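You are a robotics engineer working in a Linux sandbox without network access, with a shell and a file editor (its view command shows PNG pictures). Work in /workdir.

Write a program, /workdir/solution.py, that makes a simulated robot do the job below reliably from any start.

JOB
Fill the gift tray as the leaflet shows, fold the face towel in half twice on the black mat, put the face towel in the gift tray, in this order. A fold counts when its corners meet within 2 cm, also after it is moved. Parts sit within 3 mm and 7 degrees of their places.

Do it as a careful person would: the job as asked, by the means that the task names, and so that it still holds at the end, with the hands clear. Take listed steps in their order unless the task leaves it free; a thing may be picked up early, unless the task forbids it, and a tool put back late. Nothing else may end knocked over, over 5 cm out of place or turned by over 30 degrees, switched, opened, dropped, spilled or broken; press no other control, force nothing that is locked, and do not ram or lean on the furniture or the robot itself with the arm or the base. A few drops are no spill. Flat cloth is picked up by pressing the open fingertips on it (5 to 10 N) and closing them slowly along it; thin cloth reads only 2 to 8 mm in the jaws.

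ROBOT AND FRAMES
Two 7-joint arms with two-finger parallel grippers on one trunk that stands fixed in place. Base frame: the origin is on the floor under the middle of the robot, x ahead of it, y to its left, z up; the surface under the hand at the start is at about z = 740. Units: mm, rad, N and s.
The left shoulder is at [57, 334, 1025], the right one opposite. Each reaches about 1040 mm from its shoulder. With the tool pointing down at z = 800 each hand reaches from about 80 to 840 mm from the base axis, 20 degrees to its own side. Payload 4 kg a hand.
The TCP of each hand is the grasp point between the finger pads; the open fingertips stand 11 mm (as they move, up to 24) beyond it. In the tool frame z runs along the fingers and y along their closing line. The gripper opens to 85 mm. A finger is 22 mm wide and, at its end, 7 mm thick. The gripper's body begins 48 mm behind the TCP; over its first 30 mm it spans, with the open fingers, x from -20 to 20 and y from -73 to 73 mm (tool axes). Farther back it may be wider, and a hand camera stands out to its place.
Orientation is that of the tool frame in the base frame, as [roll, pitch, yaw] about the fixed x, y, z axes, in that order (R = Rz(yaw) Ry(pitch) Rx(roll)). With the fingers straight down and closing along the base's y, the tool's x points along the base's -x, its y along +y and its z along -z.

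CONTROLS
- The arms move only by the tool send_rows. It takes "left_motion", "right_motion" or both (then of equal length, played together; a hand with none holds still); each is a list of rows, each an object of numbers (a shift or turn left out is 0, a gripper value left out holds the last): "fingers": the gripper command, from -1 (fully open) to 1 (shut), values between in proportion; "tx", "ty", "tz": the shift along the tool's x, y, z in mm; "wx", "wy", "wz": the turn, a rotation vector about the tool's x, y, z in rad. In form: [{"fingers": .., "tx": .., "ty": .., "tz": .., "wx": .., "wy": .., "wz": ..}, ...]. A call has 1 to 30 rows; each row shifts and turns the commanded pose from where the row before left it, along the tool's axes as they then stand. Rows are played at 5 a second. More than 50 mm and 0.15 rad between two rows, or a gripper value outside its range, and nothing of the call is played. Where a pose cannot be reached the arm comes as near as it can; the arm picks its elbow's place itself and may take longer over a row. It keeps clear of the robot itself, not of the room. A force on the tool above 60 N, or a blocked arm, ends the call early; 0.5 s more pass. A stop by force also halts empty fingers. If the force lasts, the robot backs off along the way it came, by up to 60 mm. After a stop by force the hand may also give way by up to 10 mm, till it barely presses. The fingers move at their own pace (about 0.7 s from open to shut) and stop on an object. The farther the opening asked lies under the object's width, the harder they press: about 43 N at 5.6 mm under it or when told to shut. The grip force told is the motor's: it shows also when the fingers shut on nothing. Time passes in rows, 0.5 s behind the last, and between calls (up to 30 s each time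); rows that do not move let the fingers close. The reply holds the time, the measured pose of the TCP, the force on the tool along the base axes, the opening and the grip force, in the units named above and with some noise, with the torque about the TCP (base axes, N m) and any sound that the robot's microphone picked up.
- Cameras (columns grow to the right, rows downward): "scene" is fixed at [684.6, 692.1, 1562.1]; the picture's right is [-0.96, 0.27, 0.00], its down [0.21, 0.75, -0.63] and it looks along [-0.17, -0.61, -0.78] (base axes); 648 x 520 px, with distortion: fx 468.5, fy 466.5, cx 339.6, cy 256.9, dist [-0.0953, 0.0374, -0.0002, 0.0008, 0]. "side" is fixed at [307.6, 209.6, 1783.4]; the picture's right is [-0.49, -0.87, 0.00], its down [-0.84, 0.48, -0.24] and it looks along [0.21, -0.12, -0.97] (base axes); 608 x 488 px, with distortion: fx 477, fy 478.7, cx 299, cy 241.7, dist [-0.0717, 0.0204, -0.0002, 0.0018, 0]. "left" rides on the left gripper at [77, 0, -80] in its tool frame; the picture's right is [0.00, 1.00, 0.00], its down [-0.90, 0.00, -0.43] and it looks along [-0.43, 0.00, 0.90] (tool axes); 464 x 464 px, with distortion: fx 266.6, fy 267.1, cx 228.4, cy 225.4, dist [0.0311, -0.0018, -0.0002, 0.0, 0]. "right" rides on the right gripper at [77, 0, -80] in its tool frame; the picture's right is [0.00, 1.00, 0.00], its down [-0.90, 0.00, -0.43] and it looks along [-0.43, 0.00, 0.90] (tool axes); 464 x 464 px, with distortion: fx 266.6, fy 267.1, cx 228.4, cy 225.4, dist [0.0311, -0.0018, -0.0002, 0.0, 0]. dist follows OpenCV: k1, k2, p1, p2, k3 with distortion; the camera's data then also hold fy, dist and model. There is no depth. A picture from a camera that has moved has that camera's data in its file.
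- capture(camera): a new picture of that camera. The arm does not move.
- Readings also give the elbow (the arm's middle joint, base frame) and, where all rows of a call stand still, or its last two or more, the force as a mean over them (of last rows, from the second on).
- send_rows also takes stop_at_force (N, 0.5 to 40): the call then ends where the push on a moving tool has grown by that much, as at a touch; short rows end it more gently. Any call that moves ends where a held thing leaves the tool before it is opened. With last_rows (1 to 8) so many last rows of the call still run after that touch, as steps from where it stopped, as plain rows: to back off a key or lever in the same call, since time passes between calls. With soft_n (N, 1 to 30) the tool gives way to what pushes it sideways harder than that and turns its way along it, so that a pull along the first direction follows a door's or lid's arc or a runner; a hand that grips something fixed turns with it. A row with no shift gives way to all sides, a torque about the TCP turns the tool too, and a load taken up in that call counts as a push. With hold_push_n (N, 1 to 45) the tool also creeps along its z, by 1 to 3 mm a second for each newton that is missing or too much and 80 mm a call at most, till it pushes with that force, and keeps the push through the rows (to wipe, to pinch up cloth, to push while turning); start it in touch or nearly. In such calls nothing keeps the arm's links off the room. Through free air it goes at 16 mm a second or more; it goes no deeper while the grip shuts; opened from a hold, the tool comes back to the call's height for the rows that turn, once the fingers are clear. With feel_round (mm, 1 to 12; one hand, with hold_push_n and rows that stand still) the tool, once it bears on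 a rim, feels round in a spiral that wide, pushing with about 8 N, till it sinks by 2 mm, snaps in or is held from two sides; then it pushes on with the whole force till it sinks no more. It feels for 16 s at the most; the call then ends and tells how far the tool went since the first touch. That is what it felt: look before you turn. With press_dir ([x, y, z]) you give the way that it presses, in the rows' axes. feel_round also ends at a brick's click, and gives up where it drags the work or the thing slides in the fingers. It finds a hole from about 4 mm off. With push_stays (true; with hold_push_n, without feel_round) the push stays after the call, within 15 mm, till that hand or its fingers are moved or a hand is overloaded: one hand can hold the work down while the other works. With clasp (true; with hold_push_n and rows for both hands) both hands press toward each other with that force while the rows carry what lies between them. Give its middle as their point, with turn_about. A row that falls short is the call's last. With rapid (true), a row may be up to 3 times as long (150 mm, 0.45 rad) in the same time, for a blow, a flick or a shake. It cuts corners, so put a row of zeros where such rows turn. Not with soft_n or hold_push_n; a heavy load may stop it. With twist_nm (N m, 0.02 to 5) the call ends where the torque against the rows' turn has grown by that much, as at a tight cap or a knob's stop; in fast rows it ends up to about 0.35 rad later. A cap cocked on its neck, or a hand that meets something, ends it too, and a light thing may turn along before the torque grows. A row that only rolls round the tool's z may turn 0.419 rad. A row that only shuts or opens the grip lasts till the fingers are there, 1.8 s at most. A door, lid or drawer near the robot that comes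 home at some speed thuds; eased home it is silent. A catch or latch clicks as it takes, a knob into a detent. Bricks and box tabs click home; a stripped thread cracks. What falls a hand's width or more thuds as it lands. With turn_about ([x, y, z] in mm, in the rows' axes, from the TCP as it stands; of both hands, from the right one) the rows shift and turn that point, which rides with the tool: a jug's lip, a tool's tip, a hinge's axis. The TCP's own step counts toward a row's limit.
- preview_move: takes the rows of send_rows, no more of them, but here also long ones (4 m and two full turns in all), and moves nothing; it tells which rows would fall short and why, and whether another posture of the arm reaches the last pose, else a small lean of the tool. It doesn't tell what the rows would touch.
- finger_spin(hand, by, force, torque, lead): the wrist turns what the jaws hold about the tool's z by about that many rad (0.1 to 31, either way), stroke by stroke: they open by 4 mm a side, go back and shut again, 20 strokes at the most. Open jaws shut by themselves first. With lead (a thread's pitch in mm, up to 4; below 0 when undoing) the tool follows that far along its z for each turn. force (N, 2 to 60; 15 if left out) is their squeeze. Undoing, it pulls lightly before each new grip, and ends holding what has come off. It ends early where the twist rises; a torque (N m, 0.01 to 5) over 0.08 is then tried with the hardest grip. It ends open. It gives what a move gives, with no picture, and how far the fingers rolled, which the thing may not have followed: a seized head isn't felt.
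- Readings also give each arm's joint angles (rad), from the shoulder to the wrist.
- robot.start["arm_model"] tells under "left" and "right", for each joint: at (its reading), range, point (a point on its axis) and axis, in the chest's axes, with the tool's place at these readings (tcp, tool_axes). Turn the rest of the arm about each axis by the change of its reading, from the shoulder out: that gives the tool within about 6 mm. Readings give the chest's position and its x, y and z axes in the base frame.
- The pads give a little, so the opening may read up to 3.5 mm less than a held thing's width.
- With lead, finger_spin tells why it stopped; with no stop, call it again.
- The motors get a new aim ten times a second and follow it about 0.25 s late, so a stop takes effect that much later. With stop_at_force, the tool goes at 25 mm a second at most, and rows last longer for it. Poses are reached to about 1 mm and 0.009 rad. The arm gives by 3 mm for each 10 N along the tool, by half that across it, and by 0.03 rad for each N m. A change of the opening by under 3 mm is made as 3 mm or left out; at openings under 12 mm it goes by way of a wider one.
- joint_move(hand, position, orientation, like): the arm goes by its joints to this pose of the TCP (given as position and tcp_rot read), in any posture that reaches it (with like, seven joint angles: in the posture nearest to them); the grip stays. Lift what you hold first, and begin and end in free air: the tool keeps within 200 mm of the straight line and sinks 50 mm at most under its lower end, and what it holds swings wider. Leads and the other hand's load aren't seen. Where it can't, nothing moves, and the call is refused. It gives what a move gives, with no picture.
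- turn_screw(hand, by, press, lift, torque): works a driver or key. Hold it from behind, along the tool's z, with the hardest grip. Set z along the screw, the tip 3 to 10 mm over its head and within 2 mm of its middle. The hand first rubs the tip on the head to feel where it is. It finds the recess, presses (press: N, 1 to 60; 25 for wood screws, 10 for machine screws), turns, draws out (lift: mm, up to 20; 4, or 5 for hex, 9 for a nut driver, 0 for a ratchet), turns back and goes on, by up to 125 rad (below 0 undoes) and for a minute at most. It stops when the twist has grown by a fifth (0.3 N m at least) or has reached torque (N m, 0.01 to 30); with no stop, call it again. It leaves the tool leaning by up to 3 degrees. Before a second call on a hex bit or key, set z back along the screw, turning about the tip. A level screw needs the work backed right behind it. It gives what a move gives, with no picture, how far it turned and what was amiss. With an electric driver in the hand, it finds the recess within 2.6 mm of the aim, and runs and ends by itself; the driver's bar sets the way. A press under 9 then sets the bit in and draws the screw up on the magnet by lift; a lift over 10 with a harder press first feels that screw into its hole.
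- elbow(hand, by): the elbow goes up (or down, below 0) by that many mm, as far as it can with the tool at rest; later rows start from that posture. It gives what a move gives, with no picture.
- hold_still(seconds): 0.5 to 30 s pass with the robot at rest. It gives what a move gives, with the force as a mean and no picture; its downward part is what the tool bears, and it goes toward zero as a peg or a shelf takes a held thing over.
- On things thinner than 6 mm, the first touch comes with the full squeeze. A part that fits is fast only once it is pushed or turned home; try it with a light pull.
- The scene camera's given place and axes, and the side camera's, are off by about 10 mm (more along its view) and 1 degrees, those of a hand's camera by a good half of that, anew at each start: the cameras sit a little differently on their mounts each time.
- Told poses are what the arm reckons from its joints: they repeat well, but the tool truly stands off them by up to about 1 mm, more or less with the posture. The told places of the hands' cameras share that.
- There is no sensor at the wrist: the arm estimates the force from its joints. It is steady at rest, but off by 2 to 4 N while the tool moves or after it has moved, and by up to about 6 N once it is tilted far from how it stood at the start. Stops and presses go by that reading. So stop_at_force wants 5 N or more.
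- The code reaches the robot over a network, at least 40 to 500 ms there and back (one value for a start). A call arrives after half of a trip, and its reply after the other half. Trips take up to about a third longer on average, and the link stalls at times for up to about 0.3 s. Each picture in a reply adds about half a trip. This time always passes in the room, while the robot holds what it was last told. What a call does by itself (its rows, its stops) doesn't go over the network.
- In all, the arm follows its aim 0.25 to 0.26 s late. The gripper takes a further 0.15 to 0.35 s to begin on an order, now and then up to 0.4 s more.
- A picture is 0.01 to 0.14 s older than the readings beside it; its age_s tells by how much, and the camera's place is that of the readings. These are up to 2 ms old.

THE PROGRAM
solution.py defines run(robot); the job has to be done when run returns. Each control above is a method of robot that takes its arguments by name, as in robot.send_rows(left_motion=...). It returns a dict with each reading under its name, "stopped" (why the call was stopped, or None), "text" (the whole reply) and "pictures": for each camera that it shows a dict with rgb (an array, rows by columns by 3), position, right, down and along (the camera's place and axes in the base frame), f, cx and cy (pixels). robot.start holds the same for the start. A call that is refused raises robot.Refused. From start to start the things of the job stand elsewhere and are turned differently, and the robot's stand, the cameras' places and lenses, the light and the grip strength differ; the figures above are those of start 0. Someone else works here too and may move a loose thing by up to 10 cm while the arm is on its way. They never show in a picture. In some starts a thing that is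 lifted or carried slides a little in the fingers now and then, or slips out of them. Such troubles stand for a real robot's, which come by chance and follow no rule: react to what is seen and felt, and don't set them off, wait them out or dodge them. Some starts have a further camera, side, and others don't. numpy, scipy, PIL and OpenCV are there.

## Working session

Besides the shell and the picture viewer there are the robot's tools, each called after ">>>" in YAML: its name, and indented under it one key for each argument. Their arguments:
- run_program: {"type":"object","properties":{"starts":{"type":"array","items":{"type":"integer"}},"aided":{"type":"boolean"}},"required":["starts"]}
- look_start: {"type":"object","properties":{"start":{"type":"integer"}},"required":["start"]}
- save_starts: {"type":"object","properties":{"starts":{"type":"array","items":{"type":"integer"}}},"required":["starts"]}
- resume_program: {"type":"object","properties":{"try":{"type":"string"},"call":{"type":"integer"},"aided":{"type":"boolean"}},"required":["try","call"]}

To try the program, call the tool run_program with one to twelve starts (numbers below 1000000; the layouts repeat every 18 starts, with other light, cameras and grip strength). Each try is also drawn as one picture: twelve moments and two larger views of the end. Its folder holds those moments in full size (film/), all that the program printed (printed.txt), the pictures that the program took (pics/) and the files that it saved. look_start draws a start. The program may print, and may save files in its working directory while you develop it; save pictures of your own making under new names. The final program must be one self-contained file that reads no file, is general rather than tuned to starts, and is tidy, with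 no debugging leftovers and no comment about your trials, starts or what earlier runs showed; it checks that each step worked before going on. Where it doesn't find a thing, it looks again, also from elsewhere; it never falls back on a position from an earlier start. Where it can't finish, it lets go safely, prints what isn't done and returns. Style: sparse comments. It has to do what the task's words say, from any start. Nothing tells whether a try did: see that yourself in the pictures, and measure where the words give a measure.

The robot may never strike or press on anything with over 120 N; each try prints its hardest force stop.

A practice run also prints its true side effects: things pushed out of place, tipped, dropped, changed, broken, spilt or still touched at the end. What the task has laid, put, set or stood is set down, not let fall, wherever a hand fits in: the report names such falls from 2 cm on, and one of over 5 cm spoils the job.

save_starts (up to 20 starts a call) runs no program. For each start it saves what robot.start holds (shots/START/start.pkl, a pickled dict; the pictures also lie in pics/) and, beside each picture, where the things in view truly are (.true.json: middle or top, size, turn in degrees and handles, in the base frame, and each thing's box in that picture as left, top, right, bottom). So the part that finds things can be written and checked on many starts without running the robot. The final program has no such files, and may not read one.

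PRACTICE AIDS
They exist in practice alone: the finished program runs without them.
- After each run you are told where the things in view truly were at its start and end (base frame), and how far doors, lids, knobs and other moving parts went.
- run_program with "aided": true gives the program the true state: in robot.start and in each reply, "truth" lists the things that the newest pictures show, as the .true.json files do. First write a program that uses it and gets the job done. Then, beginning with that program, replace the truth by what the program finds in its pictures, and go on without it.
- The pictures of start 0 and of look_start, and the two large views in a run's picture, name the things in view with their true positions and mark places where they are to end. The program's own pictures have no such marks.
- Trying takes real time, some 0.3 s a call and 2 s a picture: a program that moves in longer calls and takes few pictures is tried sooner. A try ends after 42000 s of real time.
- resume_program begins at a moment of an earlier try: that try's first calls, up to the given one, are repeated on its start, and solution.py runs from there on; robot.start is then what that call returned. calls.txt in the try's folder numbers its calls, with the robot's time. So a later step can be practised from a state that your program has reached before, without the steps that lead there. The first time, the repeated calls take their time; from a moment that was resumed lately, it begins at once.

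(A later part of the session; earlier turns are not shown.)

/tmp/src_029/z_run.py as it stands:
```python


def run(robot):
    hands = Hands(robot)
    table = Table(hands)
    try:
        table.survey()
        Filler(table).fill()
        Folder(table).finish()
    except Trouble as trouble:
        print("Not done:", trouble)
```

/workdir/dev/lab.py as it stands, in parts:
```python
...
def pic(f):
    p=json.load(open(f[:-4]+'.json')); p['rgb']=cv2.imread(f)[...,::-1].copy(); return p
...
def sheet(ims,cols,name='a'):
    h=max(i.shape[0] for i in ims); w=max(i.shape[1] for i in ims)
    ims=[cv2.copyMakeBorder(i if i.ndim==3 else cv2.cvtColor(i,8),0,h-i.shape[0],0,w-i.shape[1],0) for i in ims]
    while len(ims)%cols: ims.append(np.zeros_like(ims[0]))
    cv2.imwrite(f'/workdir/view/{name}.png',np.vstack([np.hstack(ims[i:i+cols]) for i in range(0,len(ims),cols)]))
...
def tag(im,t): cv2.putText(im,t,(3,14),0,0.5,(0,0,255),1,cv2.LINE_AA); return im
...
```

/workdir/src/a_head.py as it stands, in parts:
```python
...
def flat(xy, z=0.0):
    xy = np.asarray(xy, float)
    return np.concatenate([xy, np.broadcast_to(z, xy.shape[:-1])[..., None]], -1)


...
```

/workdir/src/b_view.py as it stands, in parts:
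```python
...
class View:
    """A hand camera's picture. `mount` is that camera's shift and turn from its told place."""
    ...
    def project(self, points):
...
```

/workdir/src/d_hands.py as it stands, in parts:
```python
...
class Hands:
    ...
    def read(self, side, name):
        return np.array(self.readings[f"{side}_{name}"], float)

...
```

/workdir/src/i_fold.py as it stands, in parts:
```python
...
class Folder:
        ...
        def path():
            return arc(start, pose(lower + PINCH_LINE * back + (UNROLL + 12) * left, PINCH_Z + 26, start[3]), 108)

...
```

```bash
cd /workdir && cat src/h_towel.py
```

```text
# ---------------------------------------------------------------- holding cloth

PINCH_Z = 768.5     # of the TCP, with the fingertips on one layer
HANG_Z = 1190.0
DEPTH = 14.0        # of a pinch from the edge that the jaws close across
INSET = 20.0        # of a pinch from the corner
STACK_OPENING = 73.0    # of jaws that gather all four layers


@dataclass(frozen=True)
class Pinch:
    place: np.ndarray
    ridge: np.ndarray       # the jaws close across this direction
    opening: float = 36.0
    layers: int = 1
    tilt: tuple = (0.0, 0.0)
    push: float = 7.0


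def corner_pinches(corner):
    """The ways to take a corner: across either of its edges, or across its tip if that is folded."""
    if corner.angle < 1.15:
        return [Pinch(corner.place + 30 * corner.inward, corner.inward, 44.0)]
    ridges = {sense: heading(angle_of(corner.inward) + sense * min(corner.angle, 2.0) / 2) for sense in (1, -1)}
    return [Pinch(corner.place + INSET * ridge - sense * DEPTH * across(ridge), ridge)
            for sense, ridge in ridges.items()]


class Cloth:
    """Looking at the towel, and taking, moving and letting go of it."""

    def __init__(self, table):
        self.table, self.hands = table, table.hands
        self.trail = {}     # for each hand that holds cloth, the angle from its yaw to where the cloth runs
        self.released = None

    def outline(self, side, z=CLOTH_Z):
        hidden = [part.hull(q) for part, q in self.table.places.items()]
        hidden += [to_base(self.hands.pose(other), gripper_points(10)[:-24]) for other in self.trail if other != side]
        return Outline(self.hands.look(side).without(hidden), self.hands.pose(side)[:2], z)

    def look_past(self, side):
        """A view without the cloth that this hand holds."""
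        view = self.hands.look(side)
        towel = cv2.erode((towel_image(view) > 0.3).astype(np.uint8), np.ones((5, 5)))
        view.clear[cv2.dilate(towel, np.ones((13, 13))) > 0] = 0
        return view

    def overview(self, xy, height=1140.0, z=CLOTH_Z, side="left"):
        """The outline from a hand that goes over xy."""
        goal = self.table.outlook(side, xy, height)
        if not self.trail:
            self.table.make_room(side, goal, xy - (0, 100 * SIGN[side]))
        self.hands.travel({side: goal}, OVER_Z, {side: OPEN}, 80)
        outline = self.outline(side, z)  #D
        log("overview", outline.area, outline.box().round().astype(int).tolist(), outline.corners()[:5], towel_truth())  #D
        return outline  #D
        return self.outline(side, z)

    def find(self, xy):
        """The whole outline of the towel, which was last near xy."""
        mat = self.table.mat[:2]
        for place in (xy, mat - (0, 250), mat + (0, 250), mat + (130, 0), mat - (130, 0)):
            try:
                outline = self.overview(place - (35, 0), side=self.nearer_hand(place))
                if outline.seen.all():
                    return outline
                return self.overview(outline.centre - (35, 0), 1180, side=self.nearer_hand(outline.centre))
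            except Unseen:
                continue
        raise Unseen("it is not to be seen")

    def peep(self, side, point, way):
        """A view of a point from low down, looking that way."""
        yaw = nearest_yaw(side, point, easy_yaw(side, point, angle_of(way)))
        poses = [leaned(side, hand_at(point + flat(-(15 + 0.8 * rise) * heading(yaw), 49 + rise), yaw, lean))
                 for lean in (0.2, 0, -0.2) for rise in (0, 15, 30, 60)]
        q = max(poses, key=lambda q: min(self.table.gap(to_base(q, gripper_points(OPEN))).min(), 8))
        return self.table.look_from({side: q})[side]

    def corner_gap(self, side, stack, layers, from_the_sides=False):
        """How far apart the corners of a stack are. The lowest may only show from the sides."""
        table, floor = self.table, self.table.floor_at(stack.place + 30 * stack.ways.sum(0))
        yaw = nearest_yaw(side, stack.place, easy_yaw(side, stack.place, angle_of(stack.ways[1])))
        view, = table.views_round(side, stack.place + 6 * stack.ways[0] + 138 * heading(yaw), [yaw], 875)
        corners = [stack.corners(view, floor + 4.5 * layers)]
        if from_the_sides:
            views = [self.peep(side, flat(stack.place + 25 * other, floor + 10), way)
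                     for way, other in permutations(stack.ways[::-1])]
            corners.append(stack.tips(views, floor + 4))
        log("STACK", layers, _json.dumps([stack.place.tolist(), stack.ways.tolist(), float(floor), len(corners)]), "est", diameter_of(np.vstack(corners)))  #D
        return diameter_of(np.vstack(corners))

    def nearer_hand(self, xy):
        return "left" if xy[1] > self.table.mat[1] - 90 else "right"

    def pinch_poses(self, side, pinch):
        """(cost, pose) for each way to make a pinch; the camera is best over the ridge."""
        for yaw in wrist_yaws(side, pinch.place, angle_of(pinch.ridge), PI):
            q = leaned(side, pose(pinch.place, PINCH_Z + self.table.floor_at(pinch.place) - MAT_Z, yaw, pinch.tilt))
            q[:2] -= 22 * q[4:]
            gap = self.table.gap(to_base(q, gripper_points(pinch.opening))).min()
            uneven = abs((q[4:] - pinch.tilt) @ across(pinch.ridge))
            lean = norm(q[4:] - pinch.tilt)
            yield max(8 - gap, 0) + 3 * (heading(yaw) @ pinch.ridge > 0) + 30 * uneven + 40 * lean ** 2, q

    def pinch_pose(self, side, pinch):
        return cheapest(self.pinch_poses(side, pinch))

    def pinch(self, side, pinch, q=None):
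        hands, q = self.hands, self.pinch_pose(side, pinch)[1] if q is None else q
        hands.travel({side: raised(q, 16 + 8 * pinch.layers)}, 880, {side: pinch.opening})
        self.trail[side] = wrap(angle_of(pinch.ridge) - q[3])
        if not hands.move({side: raised(q, -14)}, step=4, stop_at_force=5):
            raise Trouble("the fingers found no towel")
        touch = hands.pose(side)  #D
        insist(self.gather, side, pinch)
        log("   pinch", side, touch[:3], touch[4:], hands.pose(side)[2], "w", hands.width(side), hands.read(side, "grip_force"), "gap", self.table.gap(to_base(q, gripper_points(pinch.opening))).min())  #D
        if hands.width(side) < 1.5:
            raise Trouble("the fingers did not get hold of the towel")

    def gather(self, side, pinch):
        """Close the fingers slowly while they press on the cloth."""
        opening = self.hands.width(side)
        widths = np.linspace(opening, 0, max(round(opening / 3.6), 1) + 1)[1:]
        if pinch.layers > 2:
            widths = np.r_[[opening] * 7, widths, [0] * 3]
        self.hands.play({side: [self.hands.pose(side)] * len(widths)}, {side: widths}, hold_push_n=pinch.push)

    def corner_pinch(self, side, corner, along):
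        """(cost, pinch) for a corner; `along` is the edge to be held, or None."""
        options = []
        for pinch in corner_pinches(corner):
            off = 0 if along is None else np.arccos(np.clip(pinch.ridge @ along, -1, 1))
            if along is not None and off < 0.25 and corner.angle > 1.15:
                pinch = replace(pinch, ridge=along)
            liked = pinch.ridge @ (0, -SIGN[side])
            options.append((self.pinch_pose(side, pinch)[0] + 40 * off - liked, pinch))
        return cheapest(options)

    def take_corner(self, side, corner, along=None):
        """Look at a corner from close by, and pinch it."""
        q = self.pinch_pose(side, self.corner_pinch(side, corner, along)[1])[1]
        self.hands.travel({side: at_height(q, 880)}, 880, {side: OPEN})
        close = self.outline(side).corner_near(corner.place, 35)
        log("corner", side, corner, close, corner_truth(close or corner))  #D
        if close is None:
            raise Trouble("the towel's corner is not where it was")
        self.pinch(side, self.corner_pinch(side, close, along)[1])
        self.trail[side] = wrap(angle_of(close.inward if along is None else along) - self.hands.pose(side)[3])

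    def holding(self, side, xy, z, inward):
        """The pose that holds the cloth at xy with the cloth leaving the fingers in that direction."""
        now, yaw = self.hands.pose(side)[3], angle_of(np.asarray(inward, float)) - self.trail[side]
        yaw = now + wrap(yaw - now) if len(self.trail) > 1 else easy_yaw(side, xy, yaw)
        q = pose(xy, z, nearest_yaw(side, xy, yaw))
        while q[2] < OVER_Z and self.table.gap(to_base(leaned(side, q), gripper_points(45))).min() < 5:
            q = raised(q, 5)
        return q

    def both(self, centre, span, z):
        """Poses for both hands side by side, with the cloth running from one to the other."""
        return {side: self.holding(side, np.add(centre, (0, SIGN[side] * span / 2)), z, (0, -SIGN[side]))
                for side in SIDES}

    def span(self):
        return norm(self.hands.pose("left")[:3] - self.hands.pose("right")[:3])

    def move(self, goals, step=30.0, **options):
        touched = self.hands.move(goals, step=step, **options)
        if any(self.hands.width(side) < 1.5 for side in self.trail):
            raise Slip("it slipped out of the fingers")
        return touched

    def sweep(self, stops, step=25.0):
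        self.move({side: [stop[side] for stop in stops] for side in stops[0]}, step)

    def release(self, *sides, towards=(0.0, 0.0)):
        """Open the fingers. With `towards` the hands move that way, so that no finger pushes the cloth back."""
        hands, towards = self.hands, np.asarray(towards)
        for side in sides:
            self.trail.pop(side, None)
        self.released = hands.pose(*sides)[:2] if len(sides) == 1 else None
        shares = np.arange(1, 10) / 9
        hands.play({side: [shifted(hands.pose(side), 24 * share * towards) for share in shares] for side in sides},
                   {side: hands.width(side) + 40 * shares for side in sides})
        hands.move({side: shifted(raised(hands.pose(side), 36), 20 * towards) for side in sides}, step=10)
        hands.move({side: raised(hands.pose(side), 80) for side in sides})

    def release_stack(self, side, inward):
        """Let go of several layers: the inner finger pins them down while the outer one moves away."""
        hands = self.hands
        hands.play({side: [hands.pose(side)] * 7}, hold_push_n=7)
        log("   pressed", hands.pose(side), hands.width(side), hands.read(side, "ft_force"))  #D
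        del self.trail[side]
        q, widths = hands.pose(side), np.linspace(hands.width(side), STACK_OPENING, 15)
        sense = np.sign(turn_of(q)[:2, 1] @ inward)
        tips = to_base(q, np.stack([0 * widths, sense * widths / 2, -tip_length(widths)], -1))
        hands.play({side: [q + np.r_[tips[0] - tip, 0, 0, 0] for tip in tips[1:]]}, {side: widths[1:]}, hold_push_n=6)
        hands.move({side: raised(hands.pose(side), 32)}, step=8)
        hands.move({side: raised(hands.pose(side), 80)})

    def let_go(self):
        """Lay down on the mat what the hands still hold, and lift them."""
        hands, centre = self.hands, self.table.mat[:2] + (0, 90)
        for side in [side for side in self.trail if hands.width(side) < 1.5]:
            self.release(side)
        height = max((hands.pose(side)[2] for side in self.trail), default=0)
        if height > 880:
            stops = [(centre + (90, 0), height), (centre - (140, 0), PINCH_Z + 28)]
            if len(self.trail) > 1:
                self.sweep([self.both(xy, self.span(), z) for xy, z in stops])
            else:
                side, = self.trail
                self.table.make_room(side, centre)
                self.sweep([{side: self.holding(side, xy, z, (1, 0))} for xy, z in stops])
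        if self.trail:
            self.release(*self.trail)

    def withdraw(self):
        with suppress(Trouble):
            insist(self.let_go)
        self.hands.let_go()
        self.trail.clear()


# ---------------------------------------------------------------- spreading the towel out

class Spreader:
    def __init__(self, cloth):
        self.cloth, self.table, self.hands = cloth, cloth.table, cloth.hands
        self.tried = []

    def tries_at(self, xy):
        return sum(norm(xy - place) < 20 for place in self.tried[-3:])

    def right_edge(self):
        """The least y at which the towel and the hands keep clear of the tray."""
        table = self.table
        tray = to_base(table.tray, flat(rectangle(TRAY_SIZE, inset=0)[0]))[:, 1].max()
        parts = max([part.hull(table.pocket(part))[:, 1].max() for part in table.filled], default=-np.inf)
        return max(table.mat[1] - TOWEL_LONG / 2, tray + 24, parts + 44)

    def middle(self):
        return np.array([self.table.mat[0], self.right_edge() + TOWEL_LONG / 2])

    def is_spread(self, outline):
        corners = [outline.corner_near(xy, 22) for xy in outline.box()]
        if any(corner is None for corner in corners):
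            return False
        places = np.array([corner.place for corner in corners])
        misses = norm(places - np.roll(places, -1, 0)) - [TOWEL_SHORT, TOWEL_LONG] * 2
        log("   flat?", corners, misses, outline.area / (TOWEL_LONG * TOWEL_SHORT), places.mean(0) - self.middle())  #D
        return (np.abs(misses).max() < 14 and max(corner.flaw for corner in corners) < 9
                and outline.area > 0.96 * TOWEL_LONG * TOWEL_SHORT and abs(outline.axes()[0][0, 1]) < 0.2
                and norm(places.mean(0) - self.middle()) < 55)

    def spread(self):
        """Bring the towel to lie flat on the mat, a long side towards the robot, and return its outline."""
        for attempt in range(12):
            outline = self.cloth.find(self.middle())
            if self.is_spread(outline):
                return outline
            if box_gap(self.table.mat, MAT_SIZE, outline.centre) > 30 or outline.centre[1] < self.right_edge():
                self.fetch(outline)
            elif corners := self.long_side(outline, 8 + 2 * attempt) or self.long_side(self.lay_diagonal(outline), 14):
                self.tried += [corner.place for corner in corners.values()]
                self.lay_flat(corners)
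            self.cloth.let_go()
        raise Trouble("it does not come to lie flat")

    def fetch(self, outline):
        """Take the towel anywhere and lift it over the mat."""
        cloth = self.cloth
        places = [xy for xy in Grid(outline.centre - 120, outline.centre + 120, 30).xy.reshape(-1, 2)
                  if cv2.pointPolygonTest(outline.points.astype(np.float32), xy.tolist(), True) > 20]
        pinches = [Pinch(xy, ridge, 56.0, 8)
                   for xy in places + [outline.centre] for ridge in heading(np.arange(4) * PI / 4)]
        side, pinch = min(product(SIDES, pinches),
                          key=lambda option: cloth.pinch_pose(*option)[0] + 10 * self.tries_at(option[1].place))
        self.tried.append(pinch.place)
        self.table.make_room(side, pinch.place, self.middle())
        cloth.pinch(side, pinch)
        cloth.move({side: at_height(self.hands.pose(side), 1130)}, slack=80)

    def loose_corner(self, outline):
        """The corner that is likeliest to be one of the towel's own, and has not just been tried."""
        def cost(corner):
            hung = 0 if self.cloth.released is None else norm(corner.place - self.cloth.released)
            return (corner.flaw - norm(corner.place - outline.centre) / 12 - hung / 25 + 6 * self.tries_at(corner.place)
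                    + self.cloth.corner_pinch("left", corner, None)[0] / 2)

        corner = min(outline.corners(), key=cost, default=None)
        if corner is None:
            raise Trouble("it shows no corner")
        self.tried.append(corner.place)
        return corner

    def trail_out(self):
        """Hang the towel from the left hand and draw it along the table.

        Returns the corner at its tail or None, and whether it is long enough to be held by the opposite one.
        """
        cloth, table, way = self.cloth, self.table, unit((-0.35, 1))
        start = np.array([table.mat[0] + 25, max(self.right_edge() + 10, table.mat[1] - 60)])
        table.make_room("left", start)
        cloth.move({"left": [raised(self.hands.pose("left"), 60), cloth.holding("left", start, HANG_Z, -way)]})
        cloth.move({"left": cloth.holding("left", start + 400 * way, 965, -way)}, 22)
        self.hands.travel({"right": table.outlook("right", start + 70 * way, 960)}, 960, {"right": OPEN}, 80)
        try:
            outline = cloth.outline("right")
        except Unseen:
            return None, False
        tip = outline.points[np.argmin(outline.points @ way)]
        log("tail", tip, (tip - start) @ way, outline.corner_near(tip, 25), towel_truth())  #D
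        return outline.corner_near(tip, 25), (tip - start) @ way < 128

    def lay_diagonal(self, outline):
        """Get hold of two opposite corners and lay the towel down between them; the right hand keeps its hold."""
        cloth, table, hands = self.cloth, self.table, self.hands
        corner = self.loose_corner(outline)
        for _ in range(5):
            table.make_room("left", corner.place)
            cloth.take_corner("left", corner)
            corner, opposite = self.trail_out()
            if corner and opposite:
                break
            if corner:
                cloth.move({"left": at_height(hands.pose("left") - [0, 40, 0, 0, 0, 0], PINCH_Z + 45)}, 22)
            cloth.let_go()
            corner = corner or self.loose_corner(cloth.find(self.middle()))
        else:
            raise Trouble("its corners do not come apart")
        cloth.take_corner("right", corner)
        span = np.hypot(TOWEL_LONG, TOWEL_SHORT) - 2 * np.hypot(INSET, DEPTH)
        limit = table.mat[1] + AREA_LEFT - 65
        right = np.clip(limit - span, self.right_edge() + 12, self.right_edge() + 34)
        room = min(limit - right, span)
        front, middle, back = (np.array([table.mat[0] + x, right + room / 2]) for x in (-175, -35, 115))
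        cloth.move({"right": raised(hands.pose("right"), 40)})
        cloth.sweep([cloth.both(middle, span - 70, 1010)])
        cloth.move(cloth.both(middle, span, 1010), 4, stop_at_force=6)
        span = cloth.span()
        log("diagonal", span, *[hands.read(side, "ft_force") for side in SIDES], towel_truth(hands))  #D
        cloth.sweep([cloth.both(front, span, 1000), cloth.both(back, min(span, room), PINCH_Z + 8)])
        cloth.release("left")
        return cloth.overview(back + (-140, 60), 1060)

    def long_side(self, outline, worst_flaw):
        """For each hand a corner of a long side that nothing covers, or None."""
        corners = [corner for corner in outline.corners() if corner.flaw < worst_flaw]
        for side, trail in self.cloth.trail.items():
            q = self.hands.pose(side)
            corners.append(Corner(q[:2] - INSET * heading(q[3] + trail), heading(q[3] + trail), 0.0, held_by=side))
        options = []
        for left, right in permutations(corners, 2):
            way = left.place - right.place
            off = abs(norm(way) - TOWEL_LONG + 20 * bool(right.held_by))
            again = self.tries_at(left.place) and self.tries_at(right.place) and not right.held_by
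            if way[1] > 150 and off < (45 if right.held_by else 28) and not again:
                share = outline.edge_share(left.place, right.place)
                log("   side", left, right, off, share)  #D
                if share > 0.7:
                    options.append(((left.flaw + right.flaw) / 60 + off / 150 - share, {"left": left, "right": right}))
        return cheapest(options)[1]

    def lay_flat(self, corners):
        """Take a long side by its corners and draw the towel out on the mat towards the robot."""
        cloth, hands, middle = self.cloth, self.hands, self.middle()
        if "right" in cloth.trail and not corners["right"].held_by:
            cloth.release("right")
        for side in SIDES:
            if side not in cloth.trail:
                cloth.take_corner(side, corners[side], unit(corners[OTHER[side]].place - corners[side].place))
        cloth.move({side: raised(hands.pose(side), 50) for side in SIDES})
        cloth.sweep([cloth.both(middle + (100, 0), 280, 1050)])
        cloth.move(cloth.both(middle + (100, 0), TOWEL_LONG - 2 * INSET + 2, 1050), 4, stop_at_force=6)
        span = cloth.span()
        log("edge", span, *[hands.read(side, "ft_force") for side in SIDES], towel_truth(hands))  #D
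        cloth.sweep([cloth.both(middle + (x, 0), span, z) for x, z in ((165, 1010), (-85, 800), (-115, PINCH_Z + 5))])
        cloth.release(*SIDES)
```

```bash
cd /workdir && cat src/i_fold.py src/z_run.py
```

```text
# ---------------------------------------------------------------- folding the towel

HELD_WIDTH = {"left": 130.0, "right": 125.5}    # folded once, as each hand sees it while it holds the edge
LEAD = 11.0         # of the upper layer in the first fold: half of what the inner layers gain in the second
UNROLL = 41.0       # how far beyond the fingers a held edge comes to lie
PINCH_LINE = 52.0   # of the second fold's pinch, from the open side
STACK_LINE = 38.0   # of the pinch that carries the folded towel, from the open side
# After each fold, the lengths and widths that the towel has if its corners meet.
FOLDED_SIZE = {1: ((345, 374), (117, 130)), 2: ((158, 192), (118, 137))}
CORNER_GAP = 19.0   # at most, between corners that meet
FULL_GRIP = 10.5    # the least opening of jaws that have all four layers


def arc(start, end, height):
    return [raised(start + (end - start) * (1 - np.cos(angle)) / 2, height * np.sin(angle))
            for angle in np.linspace(0.5, PI, 8)]


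class Folder:
    def __init__(self, table):
        self.table, self.hands, self.cloth = table, table.hands, Cloth(table)
        self.spreader = Spreader(self.cloth)
        self.folds, self.place, self.regripped = 0, None, False
        self.margin = 3.0   # kept at first for what the pictures do not show

    def finish(self):
        self.table.cloth = np.zeros((0, 2))
        for _ in range(70):
            try:
                if self.advance():
                    return
            except SETBACKS as trouble:
                print("face towel:", trouble)
                self.cloth.withdraw()
        raise Trouble("the face towel does not come to lie folded in the tray")

    def advance(self):
        """Take the towel one step on. True once it lies folded in the tray."""
        if self.folds != 1:
            with suppress(Unseen):      # the towel may hide the tray
                self.table.find_tray_again()
        if self.folds == 0:
            return self.first_fold(self.spreader.spread())
        if self.folds == 1:
            strip = self.inspect("left")
            ends = [strip.stack((0, sense), (1, 0)) for sense in (1, -1)]
            self.expect(all(self.cloth.corner_gap("left", end, 2) < CORNER_GAP for end in ends))
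            return self.second_fold(*ends)
        packet, bay = self.inspect("right"), self.bay()
        if box_gap(self.table.tray, TRAY_SIZE, packet.centre) > 0:
            stack = packet.stack((0, 1), (1, 0))
            self.expect(self.cloth.corner_gap("right", stack, 4) < CORNER_GAP)
            return self.put_in_tray(stack)
        log("   out of bay", box_gap(self.bay(), BAY_SIZE, packet.points).max(), to_local(self.bay(), flat(packet.box(), 750))[:, :2].round().tolist())  #D
        self.expect(box_gap(bay, BAY_SIZE, packet.points).max() < 12, "it hangs over the tray's rim")
        gap = self.cloth.corner_gap("right", packet.stack(heading(bay[3]), heading(bay[3] - PI / 2)), 4, True)
        margin, self.margin = self.margin, 0.75 * self.margin
        self.expect(gap < CORNER_GAP - margin)
        return True

    def expect(self, condition, complaint="its corners do not meet"):
        """The folding starts anew unless the condition holds."""
        if not condition:
            self.folds = 0
            raise Trouble(complaint)

    def bay(self):
        return np.r_[to_base(self.table.tray, (BAY_X, 0, -BAY_DEPTH)), self.table.tray[3:]]

    def inspect(self, side):
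        """The towel's outline, if it is as it should be after the folds made so far."""
        folds, self.folds = self.folds, 0
        for _ in range(2):
            outline = self.cloth.overview(self.place + (40, 0), 1010, 742 + 8 * folds, side)
            near, self.place = norm(outline.centre - self.place) < 40, outline.centre
            if near and outline.seen.all():
                break
        ways, size = outline.axes()
        short, long = ways[np.argsort(size)]
        length = outline.width(outline.centre, long)
        widths = [outline.width(outline.centre + end * (length / 2 - 35) * long, short) for end in (-1, 1)]
        log(("", "STRIP", "PACKET")[folds], size, length, np.array(widths), outline.area / np.prod(size), layers(folds, outline))  #D
        (shortest, longest), (narrowest, widest) = FOLDED_SIZE[folds]
        self.expect(shortest < length < longest and all(narrowest < width < widest for width in widths)
                    and outline.area > 0.87 * np.prod(size))
        self.folds = folds
        return outline

    def creep(self, sides, back, miss_of):
        """Bring the held edge on until it is where it belongs, or comes no nearer."""
        misses = np.nan_to_num([miss_of(side) for side in sides])
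        for _ in range(3):
            log("   creep", misses, *[self.hands.pose(side)[:2] for side in sides], towel_truth())  #D
            if misses.max() < 3.5:
                return
            here = {side: self.hands.pose(side) for side in sides}
            there = {side: shifted(here[side], -miss * back) for side, miss in zip(sides, np.clip(misses, 0, 30))}
            self.cloth.sweep([{side: raised((here[side] + there[side]) / 2, 16) for side in sides}, there], 8)
            seen = np.array([miss_of(side) for side in sides])
            misses = np.where(np.isnan(seen), misses / 2, seen * (seen < 0.7 * misses))

    def first_fold(self, outline):
        """Bring the far corners onto the near ones."""
        cloth, hands = self.cloth, self.hands
        (back, left), _ = outline.axes()
        note_order()  #D
        corners = [outline.corner_near(xy, 22) for xy in outline.box()]
        skew = np.dot((-0.5, 0.5, 0.5, -0.5), [corner.place for corner in corners])     # of the far side from the near
        for side, corner in zip(SIDES, (corners[2], corners[1])):
            cloth.take_corner(side, corner, -SIGN[side] * left)
        left = unit(hands.pose("left")[:2] - hands.pose("right")[:2])
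        back = -across(left)
        taut = {side: shifted(at_height(hands.pose(side), PINCH_Z + 13), 10 * back) for side in SIDES}
        cloth.move(taut, 8)
        way = (UNROLL + 42 - TOWEL_SHORT) * back - (LEAD + skew @ left / 2) * left
        log("   skew", skew @ left)  #D
        cloth.move({side: arc(q, shifted(q, way), 78) for side, q in taut.items()}, 15)

        def miss(side):
            line = hands.pose(side)[:2] - 18 * SIGN[side] * left
            return 2 * (cloth.outline(side, self.table.floor_at(line) + 4).width(line, back) - HELD_WIDTH[side])

        self.creep(SIDES, back, miss)
        self.folds, self.place = 1, (hands.pose("left")[:2] + hands.pose("right")[:2]) / 2 + 25 * back
        log("folding", hands.pose("left")[:3], hands.pose("right")[:3])  #D
        cloth.release(*SIDES)

    def second_fold(self, right_end, left_end):
        """Bring the left end onto the right one."""
        cloth, hands = self.cloth, self.hands
        lower, upper, (left, back) = right_end.place, left_end.place, right_end.ways
        cloth.pinch("left", Pinch(upper + PINCH_LINE * back - 16 * left, -back, 44.0, 2, -0.1 * left))
        log("   ends", lower, upper, towel_truth())  #D

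        # Drawing it a little to the left leaves room for a hand between it and the gifts.
        room = min(part.gap(q, flat(lower + 40 * back + 14 * left, q[2] + 20)) for part, q in self.table.places.items())
        pull = np.clip(80 - room, 4, 30) * left
        start, lower = shifted(raised(hands.pose("left"), 8), pull), lower + 14 * left + pull

        def path():
            return arc(start, pose(lower + PINCH_LINE * back + (UNROLL + 12) * left, PINCH_Z + 26, start[3]), 108)

        def miss(side):
            return cloth.outline(side, 749).reach(hands.pose(side)[:2] - 20 * heading(start[3]), -left) - UNROLL - 4

        self.folds = 0
        cloth.move({"left": [start] + path()[:5]}, 18)
        guess = lower  #D
        lower = cloth.outline("left").square_corner(lower, (-left, -back))
        log("   lower corner", guess, lower, towel_truth())  #D
        cloth.move({"left": path()[5:]}, 15)
        self.creep(["left"], left, miss)
        log("folding", hands.pose("left")[:3])  #D
        self.folds, self.place = 2, hands.pose("left")[:2] + 50 * left + 12 * back
        cloth.release("left", towards=-left)

    def over_bay(self, turn, ahead=0.0, height=0.0, tilt=0.0):
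        """The right hand's pose over where the towel's corners are to lie, turned by `turn` from the tray."""
        bay = self.bay()
        way = bay[3] - 0.084
        place = to_base(bay, (STACK_OPENING / 2 - 75, 60 - STACK_LINE, height + 32))
        return pose(place[:2] + ahead * heading(way), place[2], easy_yaw("right", bay, way + turn), tilt * heading(way))

    def put_in_tray(self, stack):
        """Take the towel by its four corners and lay it in the bay, the closed end towards the gifts."""
        cloth, hands, table = self.cloth, self.hands, self.table
        left, back = stack.ways
        place = stack.place + STACK_LINE * back + (STACK_OPENING / 2 - 8) * left
        pinch = Pinch(place, -back, STACK_OPENING, layers=4, tilt=0.23 * left, push=10)

        def awkward(q):
            laid = self.over_bay(q[3] - angle_of(left))
            roll = abs(laid[3] - azimuth("right", laid) + np.mean(WRIST_TURN))
            return 100 * max(roll - 2.3, 0) + max(8 - table.border_gap(to_base(laid, gripper_points(60))).min(), 0)

        q = cheapest((cost + awkward(q), q) for cost, q in cloth.pinch_poses("right", pinch))[1]
        self.folds, turn = 0, q[3] - angle_of(left)
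        cloth.pinch("right", pinch, q)
        log("   pinched", towel_truth(hands) and layers())  #D
        start = hands.pose("right")
        cloth.move({"right": raised(start, 30)}, 8)
        log("   lifted", hands.width("right"))  #D
        self.regripped = hands.width("right") < FULL_GRIP and not self.regripped
        if self.regripped:
            cloth.move({"right": raised(start, 4)}, 8)
            cloth.release_stack("right", left)
            self.folds = 2
            return
        cloth.move({"right": [shifted(raised(start, 136 * np.sin(angle)), 95 * (1 - np.cos(angle)) * left)
                              for angle in (0.4, 0.8, 1.2)] + [shifted(raised(start, 260), 110 * left)]}, 20)
        for stop in ((110, 260, 0.2), (30, 300), (-50, 300)):
            cloth.move({"right": self.over_bay(turn, *stop)}, 25, slack=80)
            if table.follow_tray([cloth.look_past("right")], least_share=0.48):
                break
        else:
            raise Trouble("the tray is not where it was")
        log("   hanging", hands.width("right"), layers())  #D
        way = ((110, 260, 0.2), (134, 158, 0.2), (95, 124, 0.2), (52, 82, 0.2), (14, 40, 0.05), (0, 18, 0.05))
        cloth.move({"right": [self.over_bay(turn, *stop) for stop in way]}, 14)
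        cloth.move({"right": self.over_bay(turn, 0, -12, 0.05)}, 4, stop_at_force=5)
        log("   laid", hands.pose("right") - self.over_bay(turn), hands.width("right"), towel_truth(hands) and layers())  #D
        cloth.release_stack("right", heading(self.bay()[3]))
        self.folds, self.place = 2, self.bay()[:2]


def run(robot):
    table = Table(Hands(robot))
    filler, folder = Filler(table), Folder(table)
    steps = [("find the mat and the gift tray", table.survey),
             ("fill the gift tray", filler.fill),
             ("fold the face towel twice and put it in the gift tray", folder.finish),
             ("see that the gifts still sit in their pockets", filler.fill)]
    for done, (_, step) in enumerate(steps):
        try:
            step()
        except SETBACKS as trouble:
            table.hands.let_go()
            print(f"Stopped: {trouble}. Not done: {'; '.join(name for name, _ in steps[done:])}.")
            return
    print("Done.")
```

```bash
cd /workdir && ls runs/052_start202/pics | tail -8; ls runs/052_start219/pics | tail -8; cat > dev/t_peep2.py <<'EOF'
exec(open('/workdir/dev/lab.py').read())
C={202:(700,-315),219:(582,5)}
ims=[]
for s,c in C.items():
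    fs=sorted(glob.glob(f'/workdir/runs/052_start{s}/pics/*.png'),key=lambda f:int(os.path.basename(f).split('_')[0]))[-6:-3]
    for f in fs:
        v=View(pic(f),np.zeros(6),85.); u=v.project(flat(c,760)[None])[0]
        ims.append(tag(cv2.resize(cv2.getRectSubPix(cv2.imread(f),(240,240),(float(u[0]),float(u[1]))),(520,520),interpolation=cv2.INTER_CUBIC),str(s)+os.path.basename(f)))
sheet(ims,3)
EOF
python dev/t_peep2.py; cat runs/052_start202/printed.txt; cat runs/052_start219/printed.txt; ls runs/052_start219
```

```text
424_right.json
424_right.png
426_right.json
426_right.png
428_right.json
428_right.png
430_right.json
430_right.png
618_right.json
618_right.png
620_right.json
620_right.png
622_right.json
622_right.png
624_right.json
624_right.png
Done.
face towel: its corners do not meet
Done.
calls.txt
film
film.png
pics
printed.txt
solution.py
```

View /workdir/view/a.png

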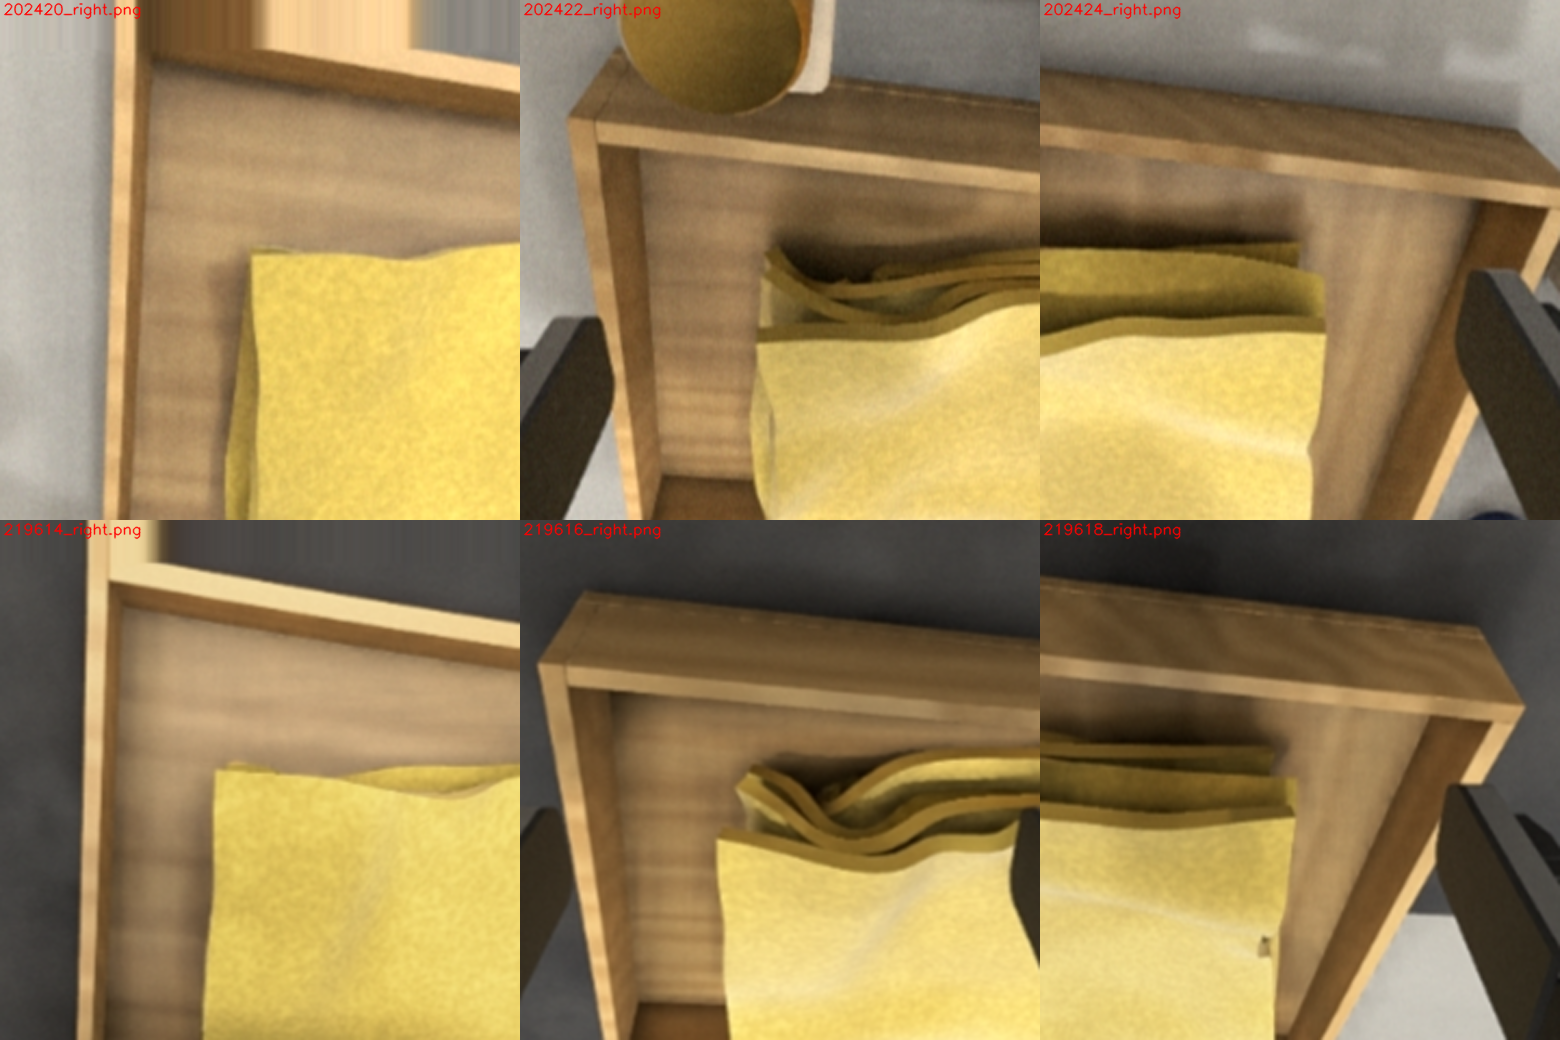

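```bash
cd /workdir && cat dev/t_bot.py; echo ------; cat dev/t_stack2.py; echo -----; cat dev/debug.py; ls runs | awk -F_ '{print $1}' | uniq -c | tail -22 | tr '\n' ';'
```

```text
import sys
A=sys.argv[1:]; sys.argv=sys.argv[:1]
exec(open('/workdir/dev/t_top.py').read())
ims=[]
for run,t,got,rel,mx in sorted(closes(A[0]),key=lambda c:-c[4])[:int(A[2])]:
    T=true_tray(got[0]['truth']); C=np.array(got[0]['truth']['face towel']['own_corners']); C=C[np.argsort(C[:,2])]
    ways=np.array([heading(T[3]),-across(heading(T[3]))]); near=(C[:,:2]@ways.T).min(0)@ways
    g=Grid((-15,-15),(50,50),1/2.4); px=lambda p:tuple(np.round(g.cells((p-near)@ways.T)).astype(int))
    hull=1
    for k in map(int,A[1]):
        v=view_of(got[k]); uv=v.project(flat(near+g.xy@ways,T[2]-21)); rgb=sample(v.rgb,uv)
        im=(np.clip(rgb[...,::-1],0,1)*255).astype(np.uint8).copy()
        r,gr,b=np.moveaxis(rgb,-1,0); y=(2*gr-b-r)/(gr+0.02)
        hull=np.minimum(hull,band(y,0.2,9,0.3))
        for p in C: cv2.circle(im,px(p[:2]),1,(255,0,0),-1)
        cv2.circle(im,px(C[0,:2]),2,(0,0,255),-1)
        ims.append(tag(im,f'{mx}'))
    im=cv2.cvtColor((hull*255).astype(np.uint8),8)
    for p in C: cv2.circle(im,px(p[:2]),2,(255,0,0),-1)
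    cv2.circle(im,px(C[0,:2]),2,(0,0,255),-1); ims.append(im)
sheet(ims,12,A[3])
------
exec(open('/workdir/dev/lab.py').read())
def stacks(runs):
    for f in sorted(glob.glob(f'/workdir/runs/{runs}_*/log.txt')):
        run=f.split('/')[-2]; S=shots(run)
        for l in open(f):
            if ' STACK ' in l:
                t=float(l.split()[0]); n=int(l.split()[2]); place,ways,floor,k=json.loads(l[l.index('['):l.index(' est')])
                got=[s for s in S if s['t']<=t+0.01][-(1 if k==1 else 3):]
                T=[s for s in S if s['t']<=t+0.01 and 'face towel' in (s['truth'] or {})][-1]['truth']
                C=np.array(T['face towel']['own_corners']); C=C[np.argsort(norm(C[:,:2]-place))[:n]]
                yield ('strip' if n==2 else 'mat' if floor<743 else 'tray'),run,t,Stack(np.array(place),np.array(ways)),floor,n,got,C[np.argsort(C[:,2])]
def show(st,im,P,C,t=''):
    im=cv2.resize(im,None,fx=2,fy=2)[:160,:160].copy(); im=im if im.ndim==3 else cv2.cvtColor(im,8)
    px=lambda p:tuple((2*st.grid.cells((p[:2]-st.place)@st.ways.T)+1).astype(int))
    for p in P: cv2.circle(im,px(p),4,(0,0,255),1)
    for p in C: cv2.circle(im,px(p),1,(255,0,0),-1)
    cv2.circle(im,px(C[0]),2,(0,200,0),-1)
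    return tag(im,t)
rect=lambda st,v,z:(np.clip(sample(v.rgb,v.project(flat(st.xy,z)))[...,::-1],0,1)*255).astype(np.uint8)
R={}
for runs in sys.argv[2:]:
  for kind,run,t,st,floor,n,got,C in stacks(runs):
    V=[view_of(s) for s in got]; P=st.corners(V[0],floor+4.5*n); Q=st.tips(V[1:],floor+4) if V[1:] else P[:0]
    mx,est=diameter_of(C[:,:2]),diameter_of(np.vstack([P,Q]))
    R.setdefault(kind,[]).append((mx,est,[show(st,rect(st,V[0],floor+4.5*n),P,C,f'{run[-2:]} {mx:.0f}:{est:.0f}')]+[show(st,rect(st,v,floor+4),Q,C) for v in V[1:]]))
for k,r in R.items(): print(k,' '.join(f'{a:.0f}:{b:.0f}' for a,b,_ in sorted(r,key=lambda r:-r[0])))
sheet(sum((r[2] for r in sorted(R[sys.argv[1]],key=lambda r:-abs(min(r[0],30)-min(r[1],30)))[:12]),[]),9)
-----

# ---- development logging
import time as _time, json as _json
np.set_printoptions(precision=2, suppress=True, linewidth=250)
_D = {"truth": {}, "t": 0, "n": 0, "f": None, "t0": _time.time()}


def log(*a):
    if _D["f"] is None:
        _D["f"] = open("log.txt", "w") if not _D.get("offline") else __import__("sys").stdout
    print(f"{_D['t']:6.1f}", *[round(float(x), 2) if isinstance(x, (float, np.floating)) else x for x in a], file=_D["f"], flush=True)


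def _take_truth(reply):
    _D["t"] = reply.get("t", _D["t"])
    for t in reply.get("truth", []) or []:
        _D["truth"][t["name"] + ("_top" if "top" in t else "")] = t


def log_call(hands, paths, k, options):
    r = hands.readings
    _D["n"] += 1
    _take_truth(r)
    with open("moves.txt", "a") as f:
        for s, p in paths.items():
            print(_D["n"], r["t"], s, hands.pose(s), "miss", hands.pose(s) - p[k], "w", r[s + "_grip_width"], r[s + "_grip_force"], "F", r[s + "_ft_force"], "j", r[s + "_joint angles"], "elbow", r[s + "_elbow"], options, (r["stopped"] or "")[:90], file=f)
    if r["stopped"] and "as was asked" not in r["stopped"]:
        log("STOP", r["stopped"][:200])
    for l in r["text"].split("\n"):
        if any(w in l.lower() for w in ("sound", "thud", "fell short", "short", "click")):
            log("TEXT", l[:250])


def log_capture(hands, side, reply):
    _D["n"] += 1
    _take_truth(reply)
    with open("shots.jsonl", "a") as f:
        print(_json.dumps({"n": _D["n"], "t": _D["t"], "side": side, "mount": hands.mount[side].tolist(), "hand": hands.pose(side).tolist(), "width": hands.width(side), "truth": _D["truth"]}), file=f)


def error(part, q):
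    t = _D["truth"].get(part.name)
    if t is None or q is None:
        return ""
    e = to_base(q, (0, 0, part.height / 2)) - t["centre"]
    return f"err {e.round(1)} tilt {t['tilt']}" + (f" dyaw {np.rad2deg(wrap(q[3] - np.deg2rad(t['yaw']) - PI / 2, PI)):.1f}" if part.box else "")


_print = print
def print(*a, **k):
    if "file" not in k:
        log("PRINT", *a)
    _print(*a, **k)


def tray_error(q):
    T = _D["truth"]
    if "gift tray" not in T or q is None:
        return ""
    t = T["gift tray"]
    return f"err {(q[:3] - t['centre'] - [0, 0, 15]).round(1)} {np.rad2deg(wrap(q[3] - np.deg2rad(t['yaw']) - PI / 2, PI)):.1f}"


def in_hand(view, part, q, hand):
    f, share = fit_part([view], part, q, (0.5, 0.5, 4, 0.01, 0.01, 0.01))
    return to_local(hand, f[:3]) - to_local(hand, q[:3]), share, error(part, q)


def test_drop(filler, side, part):
    pass


def towel_truth(hands=None):
    if hands is not None:
        r = hands.robot.capture(camera="scene")
        _take_truth(r)
        with open("shots.jsonl", "a") as f:
            print(_json.dumps({"n": 0, "t": _D["t"], "side": "scene", "mount": [0] * 6, "hand": [0] * 6, "width": 85, "truth": _D["truth"]}), file=f)
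    t = _D["truth"].get("face towel")
    if t is None:
        return ""
    c = np.array(t["own_corners"])
    return f"TRUE {c.astype(int).tolist()} open {t['lies_open']} top {t['top_z']} sides {norm(c - np.roll(c, -1, 0)).round().astype(int).tolist()}".replace(", ", ",")


def corner_truth(corner):
    t = _D["truth"].get("face towel")
    if t is None:
        return ""
    c = np.array(t["own_corners"])
    i = norm(c[:, :2] - corner.place).argmin()
    return f"nearest {'ABCD'[i]} off {(corner.place - c[i, :2]).round()} z {c[i, 2]}"


Corner.__repr__ = lambda c: f"<{c.place[0]:.0f},{c.place[1]:.0f} @{np.rad2deg(angle_of(c.inward)):.0f} f{c.flaw:.1f}>"


def side_look(towel, side, xy, yaw, z=850, lean=0.6):
    """dev: an oblique picture of the cloth at xy"""
    q = hand_at(np.r_[np.asarray(xy) - 150 * heading(yaw), z], nearest_yaw(side, xy, yaw), lean)
    towel.hands.travel({side: q}, 900, {side: OPEN}, 80)
    towel.hands.look(side)
    towel.hands.move({side: at_height(q, 950) * [1, 1, 1, 1, 0, 0]}, slack=80)


def fold_truth():
    t = _D["truth"].get("face towel")
    if t is None:
        return ""
    c = np.array(t["own_corners"])
    d = norm(c[:, None, :2] - c[None, :, :2])
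    return f"AB {d[0,1]:.0f} CD {d[2,3]:.0f} AD {d[0,3]:.0f} BC {d[1,2]:.0f} AC {d[0,2]:.0f} BD {d[1,3]:.0f} B-A {(c[1]-c[0]).astype(int)} C-D {(c[2]-c[3]).astype(int)} D-A {(c[3]-c[0]).astype(int)}"


def layers(folds=None, outline=None):
    """dev: corners relative to the bottom layer's, bottom to top, in the packet's axes (back, left)"""
    t = _D["truth"].get("face towel")
    if t is None:
        return ""
    c = np.array(t["own_corners"])
    if folds == 1 or "order" not in _D:
        order = _D.get("flat_order", [0, 1, 2, 3])
        _D["order"] = order
    c = c[_D["order"]]
    axes = np.eye(2)
    if outline is not None:
        ways, size = outline.axes()
        left = ways[size.argmax()]
        left = left * np.sign((outline.centre - c[0, :2]) @ left)
        axes = np.array([-across(left), left])
    rel = lambda p, o: "(%d %d %d)" % tuple(np.round(np.r_[axes @ (p - o)[:2], (p - o)[2]]))
    if folds == 1:
        return f"R {rel(c[1], c[0])} L {rel(c[2], c[3])}"
    d = norm(c[:, None, :2] - c[None, :, :2])
    return f"{c[0].astype(int)} " + " ".join(rel(p, c[0]) for p in c[1:]) + f" MAX {d.max():.0f}"


def note_order():
    t = _D["truth"].get("face towel")
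    if t is not None:
        c = np.array(t["own_corners"])[:, :2]
        _D["flat_order"] = list(np.argsort(angle_of(c - c.mean(0))))
      1 031;      1 032;      1 033;      1 034;      1 035;      1 036;     12 037;     12 038;     12 039;      1 040;     12 041;     12 042;     12 043;     12 044;     10 045;      6 046;      4 047;     12 048;      1 049;      1 050;      1 051;     12 052;
```

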